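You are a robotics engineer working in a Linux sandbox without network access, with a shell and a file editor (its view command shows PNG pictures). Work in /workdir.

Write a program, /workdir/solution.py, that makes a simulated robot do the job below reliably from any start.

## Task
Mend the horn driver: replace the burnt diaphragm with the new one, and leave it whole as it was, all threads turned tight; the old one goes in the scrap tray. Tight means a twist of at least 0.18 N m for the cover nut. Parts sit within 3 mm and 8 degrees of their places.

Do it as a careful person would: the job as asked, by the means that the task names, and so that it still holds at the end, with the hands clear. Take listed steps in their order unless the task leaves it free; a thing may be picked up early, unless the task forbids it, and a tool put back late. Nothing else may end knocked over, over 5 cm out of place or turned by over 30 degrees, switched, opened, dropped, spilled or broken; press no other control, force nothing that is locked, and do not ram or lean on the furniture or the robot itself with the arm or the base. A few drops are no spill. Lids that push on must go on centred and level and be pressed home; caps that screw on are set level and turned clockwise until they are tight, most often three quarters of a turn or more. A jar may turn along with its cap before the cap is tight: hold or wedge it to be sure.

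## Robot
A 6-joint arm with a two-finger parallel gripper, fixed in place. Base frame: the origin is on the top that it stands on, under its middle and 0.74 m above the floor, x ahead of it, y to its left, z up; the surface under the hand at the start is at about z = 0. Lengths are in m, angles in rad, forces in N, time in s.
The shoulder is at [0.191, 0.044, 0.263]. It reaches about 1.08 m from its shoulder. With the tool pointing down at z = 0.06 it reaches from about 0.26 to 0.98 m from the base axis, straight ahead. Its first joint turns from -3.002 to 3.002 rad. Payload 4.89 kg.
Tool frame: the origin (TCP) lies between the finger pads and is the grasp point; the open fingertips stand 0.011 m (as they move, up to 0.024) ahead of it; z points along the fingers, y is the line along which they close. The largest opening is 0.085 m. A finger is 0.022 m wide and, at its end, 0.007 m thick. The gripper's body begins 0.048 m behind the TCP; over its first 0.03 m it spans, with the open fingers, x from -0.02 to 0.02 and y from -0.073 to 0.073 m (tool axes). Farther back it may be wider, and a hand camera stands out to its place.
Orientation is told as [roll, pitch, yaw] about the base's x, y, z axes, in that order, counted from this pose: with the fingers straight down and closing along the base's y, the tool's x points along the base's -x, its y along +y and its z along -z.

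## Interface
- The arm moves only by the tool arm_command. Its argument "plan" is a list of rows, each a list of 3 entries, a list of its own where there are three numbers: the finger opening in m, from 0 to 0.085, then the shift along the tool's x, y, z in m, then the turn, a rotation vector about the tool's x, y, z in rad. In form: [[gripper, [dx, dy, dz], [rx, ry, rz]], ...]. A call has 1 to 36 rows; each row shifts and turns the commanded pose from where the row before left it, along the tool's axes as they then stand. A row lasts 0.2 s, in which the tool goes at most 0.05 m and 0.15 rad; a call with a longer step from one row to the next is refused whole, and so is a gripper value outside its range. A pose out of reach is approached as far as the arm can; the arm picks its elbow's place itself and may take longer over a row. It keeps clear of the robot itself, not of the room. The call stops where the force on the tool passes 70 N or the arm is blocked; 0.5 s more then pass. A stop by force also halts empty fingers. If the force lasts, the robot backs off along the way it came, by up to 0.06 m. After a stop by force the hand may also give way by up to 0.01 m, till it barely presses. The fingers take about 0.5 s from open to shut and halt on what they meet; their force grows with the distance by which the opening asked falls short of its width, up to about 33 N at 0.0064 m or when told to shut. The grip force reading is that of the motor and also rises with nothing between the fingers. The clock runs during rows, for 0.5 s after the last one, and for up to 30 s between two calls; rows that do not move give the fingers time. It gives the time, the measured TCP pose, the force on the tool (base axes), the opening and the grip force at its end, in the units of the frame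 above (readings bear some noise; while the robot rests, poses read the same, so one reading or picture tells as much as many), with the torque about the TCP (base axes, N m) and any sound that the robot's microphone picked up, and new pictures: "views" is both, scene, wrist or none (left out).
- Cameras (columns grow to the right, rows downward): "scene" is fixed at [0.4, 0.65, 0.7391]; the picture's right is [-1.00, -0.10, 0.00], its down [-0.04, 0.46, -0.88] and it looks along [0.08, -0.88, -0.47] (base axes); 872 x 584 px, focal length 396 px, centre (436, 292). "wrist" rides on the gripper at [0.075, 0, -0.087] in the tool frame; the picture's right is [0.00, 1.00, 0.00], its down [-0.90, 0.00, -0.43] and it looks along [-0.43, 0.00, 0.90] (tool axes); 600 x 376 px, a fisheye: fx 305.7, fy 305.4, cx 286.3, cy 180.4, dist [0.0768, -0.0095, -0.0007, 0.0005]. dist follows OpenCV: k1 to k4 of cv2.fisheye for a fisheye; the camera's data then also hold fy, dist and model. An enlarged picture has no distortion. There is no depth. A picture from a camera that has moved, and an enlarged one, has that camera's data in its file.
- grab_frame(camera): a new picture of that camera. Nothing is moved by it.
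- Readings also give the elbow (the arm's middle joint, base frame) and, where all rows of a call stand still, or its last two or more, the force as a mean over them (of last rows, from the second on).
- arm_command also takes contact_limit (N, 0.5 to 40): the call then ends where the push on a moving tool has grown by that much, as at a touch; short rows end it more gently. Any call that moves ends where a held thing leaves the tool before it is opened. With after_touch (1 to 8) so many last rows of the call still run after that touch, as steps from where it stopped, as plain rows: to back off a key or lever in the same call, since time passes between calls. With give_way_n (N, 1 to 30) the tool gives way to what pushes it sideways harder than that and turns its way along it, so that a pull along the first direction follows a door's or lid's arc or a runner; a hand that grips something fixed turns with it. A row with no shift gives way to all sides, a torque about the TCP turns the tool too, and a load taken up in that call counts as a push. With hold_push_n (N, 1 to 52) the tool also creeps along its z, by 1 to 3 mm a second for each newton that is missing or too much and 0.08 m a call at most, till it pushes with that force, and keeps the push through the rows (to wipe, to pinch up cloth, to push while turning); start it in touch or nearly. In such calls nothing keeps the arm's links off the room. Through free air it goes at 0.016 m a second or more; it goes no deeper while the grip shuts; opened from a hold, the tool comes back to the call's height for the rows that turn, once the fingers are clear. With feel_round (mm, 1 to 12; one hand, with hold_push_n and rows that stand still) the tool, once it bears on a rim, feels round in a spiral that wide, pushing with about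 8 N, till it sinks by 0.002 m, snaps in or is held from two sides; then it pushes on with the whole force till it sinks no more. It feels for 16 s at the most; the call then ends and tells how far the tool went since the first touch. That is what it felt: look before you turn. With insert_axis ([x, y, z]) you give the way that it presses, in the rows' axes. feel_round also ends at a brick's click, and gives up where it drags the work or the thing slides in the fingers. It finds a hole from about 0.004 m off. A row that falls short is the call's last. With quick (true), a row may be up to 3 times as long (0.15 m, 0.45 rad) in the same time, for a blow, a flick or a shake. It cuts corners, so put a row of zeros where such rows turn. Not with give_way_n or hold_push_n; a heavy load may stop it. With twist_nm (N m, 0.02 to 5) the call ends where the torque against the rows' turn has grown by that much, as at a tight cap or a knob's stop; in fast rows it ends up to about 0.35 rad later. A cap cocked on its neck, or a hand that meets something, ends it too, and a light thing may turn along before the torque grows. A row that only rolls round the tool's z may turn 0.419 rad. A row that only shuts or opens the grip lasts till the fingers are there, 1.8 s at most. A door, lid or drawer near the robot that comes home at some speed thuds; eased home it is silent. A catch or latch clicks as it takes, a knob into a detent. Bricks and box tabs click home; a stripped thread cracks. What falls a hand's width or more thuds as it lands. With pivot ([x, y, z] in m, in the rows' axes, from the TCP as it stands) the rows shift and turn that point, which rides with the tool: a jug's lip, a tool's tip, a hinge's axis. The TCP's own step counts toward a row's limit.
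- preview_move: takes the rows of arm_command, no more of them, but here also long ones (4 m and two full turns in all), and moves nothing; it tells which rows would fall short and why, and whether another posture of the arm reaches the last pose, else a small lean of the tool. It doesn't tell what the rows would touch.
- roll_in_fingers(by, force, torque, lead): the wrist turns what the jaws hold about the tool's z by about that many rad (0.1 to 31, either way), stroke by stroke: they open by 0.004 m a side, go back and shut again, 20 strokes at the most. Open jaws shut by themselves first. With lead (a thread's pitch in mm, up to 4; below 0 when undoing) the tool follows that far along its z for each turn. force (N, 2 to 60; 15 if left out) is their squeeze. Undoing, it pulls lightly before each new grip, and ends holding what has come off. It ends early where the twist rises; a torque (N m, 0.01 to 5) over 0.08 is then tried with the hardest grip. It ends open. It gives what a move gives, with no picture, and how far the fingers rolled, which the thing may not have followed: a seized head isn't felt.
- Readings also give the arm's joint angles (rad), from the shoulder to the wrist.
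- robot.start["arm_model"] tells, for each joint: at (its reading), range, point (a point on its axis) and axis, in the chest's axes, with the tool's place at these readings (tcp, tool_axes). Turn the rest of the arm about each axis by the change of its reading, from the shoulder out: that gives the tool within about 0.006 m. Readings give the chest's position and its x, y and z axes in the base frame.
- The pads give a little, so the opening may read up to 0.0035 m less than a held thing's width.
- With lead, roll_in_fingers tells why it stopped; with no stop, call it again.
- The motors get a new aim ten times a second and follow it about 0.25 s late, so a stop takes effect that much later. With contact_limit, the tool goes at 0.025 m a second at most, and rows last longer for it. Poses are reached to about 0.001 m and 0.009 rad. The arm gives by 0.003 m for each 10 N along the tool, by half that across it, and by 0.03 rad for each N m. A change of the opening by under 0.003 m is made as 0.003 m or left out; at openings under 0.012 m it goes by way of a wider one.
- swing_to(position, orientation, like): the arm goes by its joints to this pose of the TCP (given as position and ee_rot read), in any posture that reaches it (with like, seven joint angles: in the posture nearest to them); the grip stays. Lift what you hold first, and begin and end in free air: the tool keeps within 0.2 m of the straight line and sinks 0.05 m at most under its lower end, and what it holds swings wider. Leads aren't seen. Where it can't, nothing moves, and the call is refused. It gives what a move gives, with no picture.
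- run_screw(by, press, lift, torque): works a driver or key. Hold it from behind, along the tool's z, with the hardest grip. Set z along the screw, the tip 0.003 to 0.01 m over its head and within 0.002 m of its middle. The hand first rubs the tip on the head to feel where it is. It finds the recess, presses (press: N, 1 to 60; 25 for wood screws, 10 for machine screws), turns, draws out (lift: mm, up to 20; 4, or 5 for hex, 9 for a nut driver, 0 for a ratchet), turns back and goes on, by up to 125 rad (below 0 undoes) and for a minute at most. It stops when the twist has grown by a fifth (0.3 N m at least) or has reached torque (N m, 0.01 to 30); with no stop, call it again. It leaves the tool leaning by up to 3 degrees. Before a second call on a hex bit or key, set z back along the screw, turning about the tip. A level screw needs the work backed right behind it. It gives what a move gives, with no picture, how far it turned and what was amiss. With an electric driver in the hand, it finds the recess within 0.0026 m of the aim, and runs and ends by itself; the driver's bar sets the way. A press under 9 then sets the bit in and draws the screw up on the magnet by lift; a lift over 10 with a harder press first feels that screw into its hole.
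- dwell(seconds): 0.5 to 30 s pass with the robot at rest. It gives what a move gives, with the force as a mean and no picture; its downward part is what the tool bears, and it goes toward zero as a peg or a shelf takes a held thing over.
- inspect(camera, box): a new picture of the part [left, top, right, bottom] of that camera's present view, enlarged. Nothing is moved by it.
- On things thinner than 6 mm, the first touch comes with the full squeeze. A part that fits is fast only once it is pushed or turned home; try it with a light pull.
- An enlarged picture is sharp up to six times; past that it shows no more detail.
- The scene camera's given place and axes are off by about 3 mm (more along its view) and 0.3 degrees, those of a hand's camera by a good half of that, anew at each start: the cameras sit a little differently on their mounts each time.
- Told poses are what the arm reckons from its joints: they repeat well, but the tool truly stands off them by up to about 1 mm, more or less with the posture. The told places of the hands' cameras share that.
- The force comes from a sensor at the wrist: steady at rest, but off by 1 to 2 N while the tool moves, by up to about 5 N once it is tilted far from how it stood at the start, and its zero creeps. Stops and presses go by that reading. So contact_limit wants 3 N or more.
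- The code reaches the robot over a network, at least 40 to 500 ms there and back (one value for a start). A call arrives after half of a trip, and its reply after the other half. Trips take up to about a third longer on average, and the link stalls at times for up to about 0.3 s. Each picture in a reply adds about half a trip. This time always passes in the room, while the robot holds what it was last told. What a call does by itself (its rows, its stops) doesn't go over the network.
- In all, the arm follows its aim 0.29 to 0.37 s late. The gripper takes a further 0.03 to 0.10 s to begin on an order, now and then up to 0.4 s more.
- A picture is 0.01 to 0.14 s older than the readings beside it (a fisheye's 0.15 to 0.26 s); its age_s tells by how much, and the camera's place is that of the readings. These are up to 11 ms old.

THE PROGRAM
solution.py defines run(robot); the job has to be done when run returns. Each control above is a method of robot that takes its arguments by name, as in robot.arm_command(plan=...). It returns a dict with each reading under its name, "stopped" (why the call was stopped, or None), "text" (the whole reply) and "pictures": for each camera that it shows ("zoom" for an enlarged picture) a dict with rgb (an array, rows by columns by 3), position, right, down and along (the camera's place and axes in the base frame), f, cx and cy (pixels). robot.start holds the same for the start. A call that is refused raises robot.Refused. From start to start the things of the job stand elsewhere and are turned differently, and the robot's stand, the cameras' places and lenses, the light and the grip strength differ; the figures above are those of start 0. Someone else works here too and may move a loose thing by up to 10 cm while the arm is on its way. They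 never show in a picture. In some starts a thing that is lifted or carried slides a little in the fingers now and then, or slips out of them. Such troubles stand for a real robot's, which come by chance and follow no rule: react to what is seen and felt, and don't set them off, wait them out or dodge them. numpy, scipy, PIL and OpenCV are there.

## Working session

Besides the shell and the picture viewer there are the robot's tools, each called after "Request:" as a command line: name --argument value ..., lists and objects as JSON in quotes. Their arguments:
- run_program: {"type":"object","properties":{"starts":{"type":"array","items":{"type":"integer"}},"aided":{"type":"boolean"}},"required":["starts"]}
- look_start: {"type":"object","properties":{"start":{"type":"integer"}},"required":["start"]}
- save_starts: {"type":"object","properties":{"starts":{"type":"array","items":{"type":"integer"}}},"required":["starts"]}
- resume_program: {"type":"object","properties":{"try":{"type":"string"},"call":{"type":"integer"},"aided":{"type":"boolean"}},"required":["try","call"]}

Start 0 reads:
time_s: 0.0
position: [0.31, -0.3247, 0.2676]
ee_rot: [-0.002, 0.002, 0.002]
contact_force: [0.0, 0.0, 0.0]
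ft_torque: [0.0, 0.0, 0.0]
finger_gap: 0.0853
finger_force: 0.0
joint angles: [-1.248, -0.152, 0.0, 2.182, 2.03, 1.573, -1.25]
elbow: [0.0459, 0.0632, 0.6831]
chest position: [0.0001, -0.0001, 0.263]
chest axes: [[1.0, 0.0, 0.0], [0.0, 1.0, 0.0], [0.0, 0.0, 1.0]]
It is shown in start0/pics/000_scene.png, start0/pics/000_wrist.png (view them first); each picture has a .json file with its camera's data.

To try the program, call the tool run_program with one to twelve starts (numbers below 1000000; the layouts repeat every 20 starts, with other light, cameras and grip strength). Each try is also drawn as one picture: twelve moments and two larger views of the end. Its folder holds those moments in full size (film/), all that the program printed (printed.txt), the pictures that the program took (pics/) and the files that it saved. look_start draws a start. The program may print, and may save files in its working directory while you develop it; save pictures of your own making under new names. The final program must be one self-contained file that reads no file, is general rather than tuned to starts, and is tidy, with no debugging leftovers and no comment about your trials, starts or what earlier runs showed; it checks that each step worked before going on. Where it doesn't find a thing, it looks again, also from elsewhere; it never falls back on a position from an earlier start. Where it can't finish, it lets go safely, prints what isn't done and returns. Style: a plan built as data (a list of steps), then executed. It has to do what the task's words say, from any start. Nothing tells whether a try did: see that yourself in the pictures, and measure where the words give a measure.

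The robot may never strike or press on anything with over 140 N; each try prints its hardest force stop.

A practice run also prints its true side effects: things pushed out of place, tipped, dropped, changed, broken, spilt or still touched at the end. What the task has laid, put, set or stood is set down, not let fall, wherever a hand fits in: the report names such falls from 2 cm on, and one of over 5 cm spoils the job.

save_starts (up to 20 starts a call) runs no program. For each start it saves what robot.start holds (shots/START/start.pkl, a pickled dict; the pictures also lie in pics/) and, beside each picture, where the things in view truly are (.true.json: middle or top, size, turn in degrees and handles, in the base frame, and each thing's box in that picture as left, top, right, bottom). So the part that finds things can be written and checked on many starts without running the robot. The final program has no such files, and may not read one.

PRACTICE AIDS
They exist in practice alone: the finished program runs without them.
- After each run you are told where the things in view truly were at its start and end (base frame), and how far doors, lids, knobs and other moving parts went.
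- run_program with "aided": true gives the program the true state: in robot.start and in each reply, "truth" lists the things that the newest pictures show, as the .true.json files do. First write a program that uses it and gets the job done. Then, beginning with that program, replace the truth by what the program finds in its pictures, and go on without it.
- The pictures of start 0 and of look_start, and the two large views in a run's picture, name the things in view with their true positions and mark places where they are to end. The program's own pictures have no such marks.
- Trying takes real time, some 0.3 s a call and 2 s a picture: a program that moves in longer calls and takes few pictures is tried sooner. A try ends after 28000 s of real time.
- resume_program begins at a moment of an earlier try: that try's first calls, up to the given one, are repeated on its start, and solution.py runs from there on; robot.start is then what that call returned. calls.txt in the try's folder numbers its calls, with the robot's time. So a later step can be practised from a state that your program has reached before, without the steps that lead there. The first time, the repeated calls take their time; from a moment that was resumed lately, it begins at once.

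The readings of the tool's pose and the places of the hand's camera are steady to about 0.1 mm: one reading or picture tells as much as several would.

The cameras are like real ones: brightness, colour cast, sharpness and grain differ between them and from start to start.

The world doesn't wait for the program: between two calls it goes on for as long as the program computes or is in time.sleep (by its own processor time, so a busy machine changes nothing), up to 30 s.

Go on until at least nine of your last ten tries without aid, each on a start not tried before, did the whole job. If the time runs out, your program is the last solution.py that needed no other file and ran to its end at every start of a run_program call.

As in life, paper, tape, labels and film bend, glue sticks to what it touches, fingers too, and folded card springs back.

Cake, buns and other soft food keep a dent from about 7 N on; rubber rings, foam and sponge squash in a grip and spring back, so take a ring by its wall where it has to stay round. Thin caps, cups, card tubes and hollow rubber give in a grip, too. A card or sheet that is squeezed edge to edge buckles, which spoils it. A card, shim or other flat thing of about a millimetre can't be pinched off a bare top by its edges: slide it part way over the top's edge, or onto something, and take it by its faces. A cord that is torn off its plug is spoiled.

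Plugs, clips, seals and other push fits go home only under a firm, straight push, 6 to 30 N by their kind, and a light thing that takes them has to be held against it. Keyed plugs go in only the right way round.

```bash
cd /workdir; ls -laR . | head -50; cat start0/pics/*.json; nproc; free -g; python3 -V; pip list 2>/dev/null
```

```text
.:
total 16
drwxr-xr-x  4 agent agent 4096 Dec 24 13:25 .
drwxr-xr-x 22 root  root  4096 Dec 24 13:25 ..
drwxr-xr-x  2 agent agent 4096 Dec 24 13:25 pics
drwxr-xr-x  3 agent agent 4096 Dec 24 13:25 start0

./pics:
total 8
drwxr-xr-x 2 agent agent 4096 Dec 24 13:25 .
drwxr-xr-x 4 agent agent 4096 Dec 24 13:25 ..

./start0:
total 12
drwxr-xr-x 3 agent agent 4096 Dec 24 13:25 .
drwxr-xr-x 4 agent agent 4096 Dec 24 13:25 ..
drwxr-xr-x 2 agent agent 4096 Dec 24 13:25 pics

./start0/pics:
total 888
drwxr-xr-x 2 agent agent   4096 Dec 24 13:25 .
drwxr-xr-x 3 agent agent   4096 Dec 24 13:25 ..
-rw-r--r-- 1 agent agent    194 Jan  1  1970 000_scene.json
-rw-r--r-- 1 agent agent 588509 Jan  1  1970 000_scene.png
-rw-r--r-- 1 agent agent    274 Jan  1  1970 000_wrist.json
-rw-r--r-- 1 agent agent 301093 Jan  1  1970 000_wrist.png
{"position": [0.4, 0.65, 0.7391], "right": [-0.9954, -0.0956, 0.0], "down": [-0.0446, 0.4646, -0.8844], "along": [0.0846, -0.8803, -0.4667], "f": 395.5, "cx": 436.0, "cy": 292.0, "age_s": 0.025}{"position": [0.2354, -0.3246, 0.3553], "right": [-0.0022, 1.0, -0.003], "down": [0.9027, 0.0033, 0.4303], "along": [0.4303, -0.0018, -0.9027], "f": 305.7, "cx": 286.3, "cy": 180.4, "fy": 305.4, "dist": [0.0768, -0.0095, -0.0007, 0.0005], "model": "fisheye", "age_s": 0.199}2
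               total        used        free      shared  buff/cache   available
Mem:               3           0           3           0           0           3
Swap:              0           0           0
Python 3.13.15
```

View /workdir/start0/pics/000_scene.png

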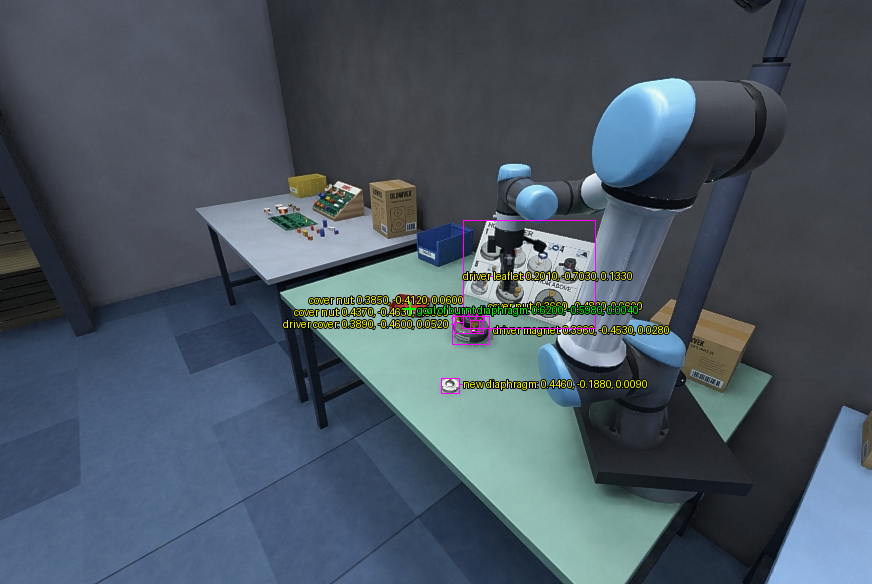

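View /workdir/start0/pics/000_wrist.png

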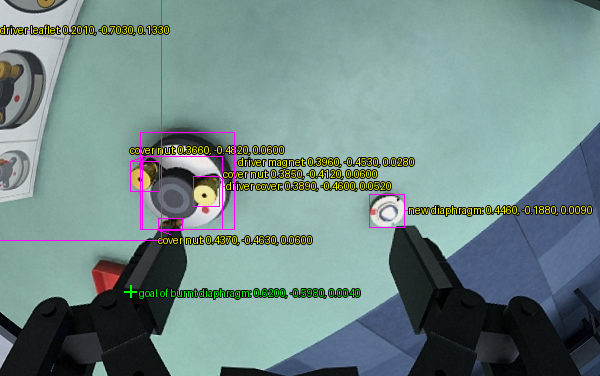

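Request:
save_starts --starts '[0,1,2,3,4,5,6,7,8,9,10,11,12,13,14,15,16,17,18,19]'

```text
shots/0: start.pkl, pics/000_scene.true.json, pics/000_wrist.true.json
shots/1: start.pkl, pics/000_scene.true.json, pics/000_wrist.true.json
shots/2: start.pkl, pics/000_scene.true.json, pics/000_wrist.true.json
shots/3: start.pkl, pics/000_scene.true.json, pics/000_wrist.true.json
shots/4: start.pkl, pics/000_scene.true.json, pics/000_wrist.true.json
shots/5: start.pkl, pics/000_scene.true.json, pics/000_wrist.true.json
shots/6: start.pkl, pics/000_scene.true.json, pics/000_wrist.true.json
shots/7: start.pkl, pics/000_scene.true.json, pics/000_wrist.true.json
shots/8: start.pkl, pics/000_scene.true.json, pics/000_wrist.true.json
shots/9: start.pkl, pics/000_scene.true.json, pics/000_wrist.true.json
shots/10: start.pkl, pics/000_scene.true.json, pics/000_wrist.true.json
shots/11: start.pkl, pics/000_scene.true.json, pics/000_wrist.true.json
shots/12: start.pkl, pics/000_scene.true.json, pics/000_wrist.true.json
shots/13: start.pkl, pics/000_scene.true.json, pics/000_wrist.true.json
shots/14: start.pkl, pics/000_scene.true.json, pics/000_wrist.true.json
shots/15: start.pkl, pics/000_scene.true.json, pics/000_wrist.true.json
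shots/16: start.pkl, pics/000_scene.true.json, pics/000_wrist.true.json
shots/17: start.pkl, pics/000_scene.true.json, pics/000_wrist.true.json
shots/18: start.pkl, pics/000_scene.true.json, pics/000_wrist.true.json
shots/19: start.pkl, pics/000_scene.true.json, pics/000_wrist.true.json
```

```bash
cd /workdir; ls -R shots/0; cat shots/0/pics/*.true.json; python3 -c "
import pickle
s=pickle.load(open('shots/0/start.pkl','rb'))
for k,v in s.items():
    if k=='pictures':
        for c,p in v.items(): print(c,{a:(b if a!='rgb' else b.shape) for a,b in p.items()})
    else: print(k,repr(v))
import cv2,scipy,numpy,PIL
print(cv2.__version__,scipy.__version__,numpy.__version__,PIL.__version__)
"
```

```text
shots/0:
pics
start.pkl

shots/0/pics:
000_scene.json
000_scene.png
000_scene.true.json
000_wrist.json
000_wrist.png
000_wrist.true.json
{"time_s": 0.0, "things": [{"name": "new diaphragm", "centre": [0.446, -0.188, 0.009], "size": [0.048, 0.048, 0.018], "yaw": -1.0, "tilt": 0, "foot_top_z": [0.0, 0.018], "box": [441, 378, 459, 393]}, {"name": "driver cover", "centre": [0.389, -0.46, 0.052], "size": [0.097, 0.084, 0.024], "yaw": 135.0, "tilt": 0, "foot_top_z": [0.04, 0.064], "box": [455, 314, 483, 333]}, {"name": "cover nut", "centre": [0.366, -0.482, 0.06], "size": [0.026, 0.026, 0.031], "yaw": 135.0, "tilt": 0, "foot_top_z": [0.045, 0.076], "box": [476, 309, 484, 320]}, {"name": "cover nut", "centre": [0.437, -0.463, 0.06], "size": [0.026, 0.026, 0.031], "yaw": 135.0, "tilt": 0, "foot_top_z": [0.045, 0.076], "box": [455, 311, 463, 322]}, {"name": "cover nut", "centre": [0.385, -0.412, 0.06], "size": [0.026, 0.026, 0.031], "yaw": 135.0, "tilt": 0, "foot_top_z": [0.045, 0.076], "box": [470, 320, 479, 331]}, {"name": "scrap", "top": [0.62, -0.598, 0.004], "size": [0.124, 0.104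], "yaw": 171.0}, {"name": "driver magnet", "centre": [0.396, -0.453, 0.028], "size": [0.12, 0.12, 0.055], "yaw": 135.0, "tilt": 0, "foot_top_z": [0.0, 0.055], "box": [452, 316, 489, 344]}, {"name": "driver leaflet", "centre": [0.201, -0.703, 0.133], "size": [0.42, 0.193, 0.265], "yaw": 148.0, "tilt": 0, "foot_top_z": [0.0, 0.265], "box": [463, 220, 595, 328]}]}{"time_s": 0.0, "things": [{"name": "new diaphragm", "centre": [0.446, -0.188, 0.009], "size": [0.048, 0.048, 0.018], "yaw": -1.0, "tilt": 0, "foot_top_z": [0.0, 0.018], "box": [369, 194, 404, 227]}, {"name": "driver cover", "centre": [0.389, -0.46, 0.052], "size": [0.097, 0.084, 0.024], "yaw": 135.0, "tilt": 0, "foot_top_z": [0.04, 0.064], "box": [142, 156, 222, 229]}, {"name": "cover nut", "centre": [0.366, -0.482, 0.06], "size": [0.026, 0.026, 0.031], "yaw": 135.0, "tilt": 0, "foot_top_z": [0.045, 0.076], "box": [130, 161, 159, 191]}, {"name": "cover nut", "centre": [0.437, -0.463, 0.06], "size": [0.026, 0.026, 0.031], "yaw": 135.0, "tilt": 0, "foot_top_z": [0.045, 0.076], "box": [158, 218, 182, 230]}, {"name": "cover nut", "centre": [0.385, -0.412, 0.06], "size": [0.026, 0.026, 0.031], "yaw": 135.0, "tilt": 0, "foot_top_z": [0.045, 0.076], "box": [193, 176, 219, 206]}, {"name": "scrap", "top": [0.62, -0.598, 0.004], "size": [0.124, 0.104], "yaw": 171.0}, {"name": "driver magnet", "centre": [0.396, -0.453, 0.028], "size": [0.12, 0.12, 0.055], "yaw": 135.0, "tilt": 0, "foot_top_z": [0.0, 0.055], "box": [140, 132, 234, 229]}, {"name": "driver leaflet", "centre": [0.201, -0.703, 0.133], "size": [0.42, 0.193, 0.265], "yaw": 148.0, "tilt": 0, "foot_top_z": [0.0, 0.265], "box": [-88, -182, 161, 240]}]}stopped None
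text 'time_s: 0.0\nposition: [0.31, -0.3247, 0.2676]\nee_rot: [-0.002, 0.002, 0.002]\ncontact_force: [0.0, 0.0, 0.0]\nft_torque: [0.0, 0.0, 0.0]\nfinger_gap: 0.0853\nfinger_force: 0.0\njoint angles: [-1.248, -0.152, 0.0, 2.182, 2.03, 1.573, -1.25]\nelbow: [0.0459, 0.0632, 0.6831]\nchest position: [0.0001, -0.0001, 0.263]\nchest axes: [[1.0, 0.0, 0.0], [0.0, 1.0, 0.0], [0.0, 0.0, 1.0]]'
time_s 0.0
position [0.31, -0.3247, 0.2676]
ee_rot [-0.002, 0.002, 0.002]
contact_force [0.0, 0.0, 0.0]
ft_torque [0.0, 0.0, 0.0]
finger_gap 0.0853
finger_force 0.0
joint angles [-1.248, -0.152, 0.0, 2.182, 2.03, 1.573, -1.25]
elbow [0.0459, 0.0632, 0.6831]
chest position [0.0001, -0.0001, 0.263]
chest axes [[1.0, 0.0, 0.0], [0.0, 1.0, 0.0], [0.0, 0.0, 1.0]]
scene {'position': array([0.4   , 0.65  , 0.7391]), 'right': array([-0.9954, -0.0956,  0.    ]), 'down': array([-0.0446,  0.4646, -0.8844]), 'along': array([ 0.0846, -0.8803, -0.4667]), 'f': 395.5, 'cx': 436.0, 'cy': 292.0, 'age_s': 0.025, 'rgb': (584, 872, 3)}
wrist {'position': array([ 0.2354, -0.3246,  0.3553]), 'right': array([-0.0022,  1.    , -0.003 ]), 'down': array([0.9027, 0.0033, 0.4303]), 'along': array([ 0.4303, -0.0018, -0.9027]), 'f': 305.7, 'cx': 286.3, 'cy': 180.4, 'fy': 305.4, 'dist': array([ 0.0768, -0.0095, -0.0007,  0.0005]), 'model': 'fisheye', 'age_s': 0.199, 'rgb': (376, 600, 3)}
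arm_model {'at': [-1.24739, -0.15202, 0.0, 2.18131, 2.03017, 1.57219, -1.24896], 'range': [[-2.96706, 2.96706], [-1.65806, 1.95477], [0.0, 0.0], [0.03491, 2.86234], [-1.15192, 4.76475], [-2.96706, 2.96706], [-3.05433, 3.05433]], 'point': [[0.06, 0.0, 0.0], [0.1908, 0.0439, 0.0], [0.1908, 0.0439, 0.0], [0.0462, 0.0632, 0.4201], [0.1579, -0.27, 0.2466], [0.2783, -0.2297, 0.2466], [0.31, -0.3246, 0.1467]], 'axis': [[0.0, 0.0, 1.0], [0.9481, 0.3179, 0.0], [0.0, 0.0, 0.0], [0.9481, 0.3179, 0.0], [-0.9481, -0.3179, 0.0], [-0.3179, 0.9481, -0.0008], [-0.001, -0.0012, -1.0]], 'slides': [False, False, False, False, False, False, False], 'tcp': [0.3099, -0.3248, 0.0047], 'tool_axes': [[-1.0, -0.0017, 0.001], [-0.0017, 1.0, -0.0012], [-0.001, -0.0012, -1.0]]}
4.12.0 1.16.1 2.3.5 12.3.0
```

```bash
cd /workdir; cat > /tmp/l.py <<'E'
import pickle,json,numpy as np,cv2
W=[];S=[]
for i in range(20):
    s=pickle.load(open(f'shots/{i}/start.pkl','rb'))
    t=json.load(open(f'shots/{i}/pics/000_scene.true.json'))
    print(i,s['position'],s['ee_rot'],s['pictures']['scene']['position'],s['pictures']['scene']['f'],s['pictures']['wrist']['f'],s['pictures']['wrist']['rgb'].shape, s['joint angles'])
    for th in t['things']:
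        print('    ',th['name'],th.get('centre',th.get('top')),th['size'],th['yaw'])
    W.append(cv2.resize(s['pictures']['wrist']['rgb'],(600,376)));S.append(cv2.resize(s['pictures']['scene']['rgb'],(654,438)))
def grid(L,n): return np.vstack([np.hstack(L[i:i+n]) for i in range(0,len(L),n)])
cv2.imwrite('/tmp/w0.png',grid(W[:12],3)[...,::-1]);cv2.imwrite('/tmp/w1.png',grid(W[11:20],3)[...,::-1])
cv2.imwrite('/tmp/s0.png',grid(S[:9],3)[...,::-1]);cv2.imwrite('/tmp/s1.png',grid(S[9:18],3)[...,::-1])
E
python3 /tmp/l.py
```

```text
0 [0.31, -0.3247, 0.2676] [-0.002, 0.002, 0.002] [0.4    0.65   0.7391] 395.5 305.7 (376, 600, 3) [-1.248, -0.152, 0.0, 2.182, 2.03, 1.573, -1.25]
     new diaphragm [0.446, -0.188, 0.009] [0.048, 0.048, 0.018] -1.0
     driver cover [0.389, -0.46, 0.052] [0.097, 0.084, 0.024] 135.0
     cover nut [0.366, -0.482, 0.06] [0.026, 0.026, 0.031] 135.0
     cover nut [0.437, -0.463, 0.06] [0.026, 0.026, 0.031] 135.0
     cover nut [0.385, -0.412, 0.06] [0.026, 0.026, 0.031] 135.0
     scrap [0.62, -0.598, 0.004] [0.124, 0.104] 171.0
     driver magnet [0.396, -0.453, 0.028] [0.12, 0.12, 0.055] 135.0
     driver leaflet [0.201, -0.703, 0.133] [0.42, 0.193, 0.265] 148.0
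1 [0.3652, -0.2537, 0.2743] [0.0, 0.002, 0.0] [ 0.4    -0.5     0.5791] 358.6 305.7 (376, 600, 3) [-1.037, -0.194, 0.0, 2.196, 2.0, 1.573, -1.037]
     new diaphragm [0.594, -0.266, 0.009] [0.048, 0.048, 0.018] 87.0
     driver cover [0.6, -0.15, 0.052] [0.097, 0.084, 0.024] -180.0
     cover nut [0.6, -0.182, 0.06] [0.026, 0.026, 0.031] -180.0
     cover nut [0.636, -0.119, 0.06] [0.026, 0.026, 0.031] -180.0
     cover nut [0.564, -0.119, 0.06] [0.026, 0.026, 0.031] -180.0
     scrap [0.929, -0.178, 0.004] [0.124, 0.104] 153.0
     driver leaflet [0.534, -0.452, 0.133] [0.42, 0.193, 0.265] 170.0
     driver magnet [0.6, -0.14, 0.028] [0.12, 0.12, 0.055] 180.0
2 [0.4827, -0.3095, 0.3076] [0.0, 0.0, 0.0] [ 0.22   -0.5     0.5792] 350.8 305.7 (376, 600, 3) [-0.89, 0.093, 0.0, 1.834, 1.927, 1.571, -0.89]
     new diaphragm [0.559, -0.481, 0.009] [0.048, 0.048, 0.018] -5.0
     driver cover [0.46, -0.389, 0.052] [0.097, 0.084, 0.024] 135.0
     cover nut [0.437, -0.412, 0.06] [0.026, 0.026, 0.031] 135.0
     cover nut [0.507, -0.393, 0.06] [0.026, 0.026, 0.031] 135.0
     cover nut [0.456, -0.341, 0.06] [0.026, 0.026, 0.031] 135.0
     scrap [0.656, -0.672, 0.004] [0.124, 0.104] 175.0
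     driver magnet [0.467, -0.382, 0.028] [0.12, 0.12, 0.055] 135.0
3 [-0.3006, -0.7156, 0.4391] [0.0, 0.0, 0.002] [ 0.22   -0.5     0.7391] 292.2 305.7 (376, 600, 3) [-2.204, 0.874, 0.0, 0.314, 1.189, 1.571, -2.208]
     new diaphragm [0.31, -0.507, 0.009] [0.048, 0.048, 0.018] -95.0
     driver cover [0.2, -0.6, 0.052] [0.097, 0.084, 0.024] -90.0
     cover nut [0.232, -0.6, 0.06] [0.026, 0.026, 0.031] -90.0
     cover nut [0.169, -0.564, 0.06] [0.026, 0.026, 0.031] -90.0
     cover nut [0.169, -0.636, 0.06] [0.026, 0.026, 0.031] -90.0
     scrap [0.195, -0.264, 0.004] [0.124, 0.104] -105.0
4 [0.3592, -0.34, 0.3434] [0.005, -0.003, 0.003] [ 0.05   -0.5     0.5792] 300.7 305.7 (376, 600, 3) [-1.154, -0.108, 0.0, 1.937, 1.826, 1.566, -1.155]
     new diaphragm [0.212, -0.817, 0.009] [0.048, 0.048, 0.018] 117.0
     driver cover [0.25, -0.6, 0.052] [0.097, 0.084, 0.024] -90.0
     cover nut [0.282, -0.6, 0.06] [0.026, 0.026, 0.031] -90.0
     cover nut [0.219, -0.564, 0.06] [0.026, 0.026, 0.031] -90.0
     cover nut [0.219, -0.636, 0.06] [0.026, 0.026, 0.031] -90.0
     scrap [0.182, -0.413, 0.004] [0.124, 0.104] -76.0
     scrap tray [0.182, -0.413, 0.015] [0.13, 0.11, 0.03] -76.0
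     driver magnet [0.24, -0.6, 0.028] [0.12, 0.12, 0.055] -90.0
     driver leaflet [0.54, -0.645, 0.133] [0.42, 0.193, 0.265] -70.0
5 [0.4341, -0.0474, 0.3106] [-0.002, -0.004, 0.0] [ 0.22   -0.5     0.7391] 380.0 305.7 (376, 600, 3) [-0.489, -0.291, 0.0, 2.168, 1.88, 1.571, -0.489]
     new diaphragm [0.519, -0.372, 0.009] [0.048, 0.048, 0.018] -63.0
     driver cover [0.6, -0.25, 0.052] [0.097, 0.084, 0.024] 180.0
     cover nut [0.6, -0.282, 0.06] [0.026, 0.026, 0.031] 180.0
     cover nut [0.636, -0.219, 0.06] [0.026, 0.026, 0.031] 180.0
     cover nut [0.564, -0.219, 0.06] [0.026, 0.026, 0.031] 180.0
     scrap [0.921, -0.203, 0.004] [0.124, 0.104] 166.0
     driver magnet [0.6, -0.24, 0.028] [0.12, 0.12, 0.055] 180.0
6 [0.1935, -0.5189, 0.2808] [0.0, 0.0, 0.0] [ 0.4    -0.5     0.5792] 350.6 305.7 (376, 600, 3) [-1.571, 0.145, 0.0, 1.848, 1.993, 1.571, -1.573]
     new diaphragm [0.091, -0.754, 0.009] [0.048, 0.048, 0.018] 158.0
     driver cover [0.25, -0.5, 0.052] [0.097, 0.084, 0.024] -90.0
     cover nut [0.282, -0.5, 0.06] [0.026, 0.026, 0.031] -90.0
     cover nut [0.219, -0.464, 0.06] [0.026, 0.026, 0.031] -90.0
     cover nut [0.219, -0.536, 0.06] [0.026, 0.026, 0.031] -90.0
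     scrap [0.188, -0.26, 0.004] [0.124, 0.104] -68.0
     driver magnet [0.24, -0.5, 0.028] [0.12, 0.12, 0.055] -90.0
     scrap tray [0.188, -0.26, 0.015] [0.13, 0.11, 0.03] -68.0
     driver leaflet [0.542, -0.608, 0.133] [0.42, 0.193, 0.265] -78.0
7 [0.3116, -0.4236, 0.2719] [0.0, 0.0, -0.002] [ 0.05   -0.5     0.7392] 330.6 305.7 (376, 600, 3) [-1.311, 0.052, 0.0, 1.976, 2.03, 1.571, -1.307]
     new diaphragm [0.182, -0.768, 0.009] [0.048, 0.048, 0.018] -65.0
     driver cover [0.2, -0.55, 0.052] [0.097, 0.084, 0.024] -90.0
     cover nut [0.232, -0.55, 0.06] [0.026, 0.026, 0.031] -90.0
     cover nut [0.169, -0.514, 0.06] [0.026, 0.026, 0.031] -90.0
     cover nut [0.169, -0.586, 0.06] [0.026, 0.026, 0.031] -90.0
     scrap [0.222, -0.304, 0.004] [0.124, 0.104] -88.0
     driver leaflet [0.529, -0.527, 0.133] [0.42, 0.193, 0.265] -84.0
     scrap tray [0.222, -0.304, 0.015] [0.13, 0.11, 0.03] -88.0
     driver magnet [0.19, -0.55, 0.028] [0.12, 0.12, 0.055] -90.0
8 [0.3313, -0.5346, 0.3074] [0.0, 0.0, 0.0] [ 0.05   -0.65    0.5792] 364.6 305.7 (376, 600, 3) [-1.326, 0.267, 0.0, 1.625, 1.892, 1.571, -1.326]
     new diaphragm [0.371, -0.533, 0.009] [0.048, 0.048, 0.018] -36.0
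     driver cover [0.25, -0.55, 0.052] [0.097, 0.084, 0.024] -90.0
     cover nut [0.282, -0.55, 0.06] [0.026, 0.026, 0.031] -90.0
     cover nut [0.219, -0.514, 0.06] [0.026, 0.026, 0.031] -90.0
     cover nut [0.219, -0.586, 0.06] [0.026, 0.026, 0.031] -90.0
     scrap [0.199, -0.303, 0.004] [0.124, 0.104] -102.0
     driver magnet [0.24, -0.55, 0.028] [0.12, 0.12, 0.055] -90.0
     driver leaflet [0.574, -0.467, 0.133] [0.42, 0.193, 0.265] -106.0
     scrap tray [0.199, -0.303, 0.015] [0.13, 0.11, 0.03] -102.0
9 [0.4924, -0.2596, 0.2512] [0.0, 0.002, 0.0] [ 0.22   -0.5     0.7391] 393.8 305.7 (376, 600, 3) [-0.81, 0.105, 0.0, 1.977, 2.082, 1.573, -0.808]
     new diaphragm [0.007, -0.593, 0.009] [0.048, 0.048, 0.018] 4.0
     driver cover [0.2, -0.55, 0.052] [0.097, 0.084, 0.024] -90.0
     cover nut [0.232, -0.55, 0.06] [0.026, 0.026, 0.031] -90.0
     cover nut [0.169, -0.514, 0.06] [0.026, 0.026, 0.031] -90.0
     cover nut [0.169, -0.586, 0.06] [0.026, 0.026, 0.031] -90.0
     scrap [0.292, -0.263, 0.004] [0.124, 0.104] -115.0
     driver leaflet [0.518, -0.411, 0.133] [0.42, 0.193, 0.265] -99.0
     scrap tray [0.292, -0.263, 0.015] [0.13, 0.11, 0.03] -115.0
     parts bin [0.56, 0.01, 0.063] [0.15, 0.235, 0.125] -86.0
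10 [0.3438, -0.4499, 0.3573] [0.0, 0.0, 0.0] [ 0.05   -0.65    0.5792] 362.3 305.7 (376, 600, 3) [-1.262, 0.077, 0.0, 1.719, 1.796, 1.571, -1.262]
     new diaphragm [0.222, -0.576, 0.009] [0.048, 0.048, 0.018] 73.0
     driver cover [0.25, -0.45, 0.052] [0.097, 0.084, 0.024] -90.0
     cover nut [0.282, -0.45, 0.06] [0.026, 0.026, 0.031] -90.0
     cover nut [0.219, -0.414, 0.06] [0.026, 0.026, 0.031] -90.0
     cover nut [0.219, -0.486, 0.06] [0.026, 0.026, 0.031] -90.0
     scrap [0.305, -0.26, 0.004] [0.124, 0.104] -70.0
     driver magnet [0.24, -0.45, 0.028] [0.12, 0.12, 0.055] -90.0
     driver leaflet [0.582, -0.39, 0.133] [0.42, 0.193, 0.265] -84.0
     scrap tray [0.305, -0.26, 0.015] [0.13, 0.11, 0.03] -70.0
11 [0.2158, -0.5402, 0.3245] [0.0, 0.0, 0.0] [ 0.4    -0.5     0.5791] 419.8 305.7 (376, 600, 3) [-1.531, 0.169, 0.0, 1.7, 1.869, 1.571, -1.531]
     new diaphragm [0.133, -0.696, 0.009] [0.048, 0.048, 0.018] 174.0
     driver cover [0.15, -0.55, 0.052] [0.097, 0.084, 0.024] -90.0
     cover nut [0.182, -0.55, 0.06] [0.026, 0.026, 0.031] -90.0
     cover nut [0.119, -0.514, 0.06] [0.026, 0.026, 0.031] -90.0
     cover nut [0.119, -0.586, 0.06] [0.026, 0.026, 0.031] -90.0
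     scrap [0.171, -0.295, 0.004] [0.124, 0.104] -60.0
     driver magnet [0.14, -0.55, 0.028] [0.12, 0.12, 0.055] -90.0
     driver leaflet [0.455, -0.525, 0.133] [0.42, 0.193, 0.265] -76.0
     scrap tray [0.171, -0.295, 0.015] [0.13, 0.11, 0.03] -60.0
12 [0.2221, -0.487, 0.2525] [0.0, 0.0, 0.0] [ 0.05   -0.65    0.5792] 337.4 305.7 (376, 600, 3) [-1.513, 0.124, 0.0, 1.953, 2.077, 1.571, -1.513]
     new diaphragm [0.283, -0.644, 0.009] [0.048, 0.048, 0.018] 121.0
     driver cover [0.248, -0.53, 0.052] [0.097, 0.084, 0.024] 135.0
     cover nut [0.225, -0.553, 0.06] [0.026, 0.026, 0.031] 135.0
     cover nut [0.295, -0.534, 0.06] [0.026, 0.026, 0.031] 135.0
     cover nut [0.244, -0.483, 0.06] [0.026, 0.026, 0.031] 135.0
     scrap [0.485, -0.754, 0.004] [0.124, 0.104] 135.0
     driver magnet [0.255, -0.523, 0.028] [0.12, 0.12, 0.055] 135.0
     driver leaflet [-0.041, -0.673, 0.133] [0.42, 0.193, 0.265] 149.0
     scrap tray [0.485, -0.754, 0.015] [0.13, 0.11, 0.03] 135.0
13 [0.4829, -0.2361, 0.3489] [0.0, 0.0, 0.0] [ 0.05   -0.5     0.5791] 420.2 305.7 (376, 600, 3) [-0.791, -0.033, 0.0, 1.854, 1.82, 1.571, -0.789]
     new diaphragm [0.333, -0.301, 0.009] [0.048, 0.048, 0.018] 27.0
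     driver cover [0.495, -0.141, 0.052] [0.097, 0.084, 0.024] -45.0
     cover nut [0.518, -0.119, 0.06] [0.026, 0.026, 0.031] -45.0
     cover nut [0.447, -0.138, 0.06] [0.026, 0.026, 0.031] -45.0
     cover nut [0.499, -0.189, 0.06] [0.026, 0.026, 0.031] -45.0
     scrap [0.318, 0.114, 0.004] [0.124, 0.104] -8.0
     driver magnet [0.488, -0.148, 0.028] [0.12, 0.12, 0.055] -45.0
14 [0.4218, -0.1164, 0.3581] [0.0, 0.0, 0.0] [0.22   0.5    0.7392] 438.8 305.7 (376, 600, 3) [-0.672, -0.312, 0.0, 2.056, 1.744, 1.571, -0.672]
     new diaphragm [0.465, -0.262, 0.009] [0.048, 0.048, 0.018] -114.0
     driver cover [0.6, -0.25, 0.052] [0.097, 0.084, 0.024] -180.0
     cover nut [0.6, -0.282, 0.06] [0.026, 0.026, 0.031] -180.0
     cover nut [0.636, -0.219, 0.06] [0.026, 0.026, 0.031] -180.0
     cover nut [0.564, -0.219, 0.06] [0.026, 0.026, 0.031] -180.0
     scrap [0.923, -0.22, 0.004] [0.124, 0.104] -170.0
     driver magnet [0.6, -0.24, 0.028] [0.12, 0.12, 0.055] 180.0
15 [-0.3039, -0.7139, 0.4401] [0.0, 0.0, 0.0] [ 0.4    -0.65    0.5791] 298.0 305.7 (376, 600, 3) [-2.21, 0.876, 0.0, 0.309, 1.185, 1.571, -2.21]
     new diaphragm [0.19, -0.827, 0.009] [0.048, 0.048, 0.018] 22.0
     driver cover [0.2, -0.6, 0.052] [0.097, 0.084, 0.024] -90.0
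     cover nut [0.232, -0.6, 0.06] [0.026, 0.026, 0.031] -90.0
     cover nut [0.169, -0.564, 0.06] [0.026, 0.026, 0.031] -90.0
     cover nut [0.169, -0.636, 0.06] [0.026, 0.026, 0.031] -90.0
     scrap [0.282, -0.349, 0.004] [0.124, 0.104] -61.0
16 [-0.0268, 0.527, 0.3443] [0.0, 0.0, 0.0] [0.22   0.5    0.5792] 354.3 305.7 (376, 600, 3) [1.482, 0.091, 0.0, 1.738, 1.827, 1.571, 1.482]
     new diaphragm [0.247, 0.578, 0.009] [0.048, 0.048, 0.018] -69.0
     driver cover [0.15, 0.6, 0.052] [0.097, 0.084, 0.024] -90.0
     cover nut [0.182, 0.6, 0.06] [0.026, 0.026, 0.031] -90.0
     cover nut [0.119, 0.636, 0.06] [0.026, 0.026, 0.031] -90.0
     cover nut [0.119, 0.564, 0.06] [0.026, 0.026, 0.031] -90.0
     scrap [0.106, 0.826, 0.004] [0.124, 0.104] -125.0
     driver magnet [0.14, 0.6, 0.028] [0.12, 0.12, 0.055] -90.0
17 [-0.077, -0.772, 0.3273] [0.0, 0.0, 0.0] [ 0.4    -0.5     0.5791] 354.7 305.7 (376, 600, 3) [-1.918, 0.721, 0.0, 0.883, 1.604, 1.571, -1.918]
     new diaphragm [0.309, -0.699, 0.009] [0.048, 0.048, 0.018] 1.0
     driver cover [0.25, -0.55, 0.052] [0.097, 0.084, 0.024] -90.0
     cover nut [0.282, -0.55, 0.06] [0.026, 0.026, 0.031] -90.0
     cover nut [0.219, -0.514, 0.06] [0.026, 0.026, 0.031] -90.0
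     cover nut [0.219, -0.586, 0.06] [0.026, 0.026, 0.031] -90.0
     scrap [0.284, -0.207, 0.004] [0.124, 0.104] -114.0
18 [-0.2451, -0.7361, 0.4402] [0.0, 0.0, 0.0] [ 0.4    -0.65    0.7391] 328.8 305.7 (376, 600, 3) [-2.133, 0.846, 0.0, 0.365, 1.211, 1.571, -2.133]
     new diaphragm [0.191, -0.313, 0.009] [0.048, 0.048, 0.018] -85.0
     driver cover [0.2, -0.5, 0.052] [0.097, 0.084, 0.024] -90.0
     cover nut [0.232, -0.5, 0.06] [0.026, 0.026, 0.031] -90.0
     cover nut [0.169, -0.464, 0.06] [0.026, 0.026, 0.031] -90.0
     cover nut [0.169, -0.536, 0.06] [0.026, 0.026, 0.031] -90.0
     scrap [0.368, -0.293, 0.004] [0.124, 0.104] -76.0
19 [-0.1504, -0.7613, 0.2652] [0.0, 0.0, 0.0] [ 0.4    -0.5     0.7391] 412.8 305.7 (376, 600, 3) [-2.011, 0.756, 0.0, 0.981, 1.738, 1.571, -2.011]
     new diaphragm [0.129, -0.314, 0.009] [0.048, 0.048, 0.018] -108.0
     driver cover [0.25, -0.45, 0.052] [0.097, 0.084, 0.024] -90.0
     cover nut [0.282, -0.45, 0.06] [0.026, 0.026, 0.031] -90.0
     cover nut [0.219, -0.414, 0.06] [0.026, 0.026, 0.031] -90.0
     cover nut [0.219, -0.486, 0.06] [0.026, 0.026, 0.031] -90.0
     scrap [0.263, -0.225, 0.004] [0.124, 0.104] -118.0
```

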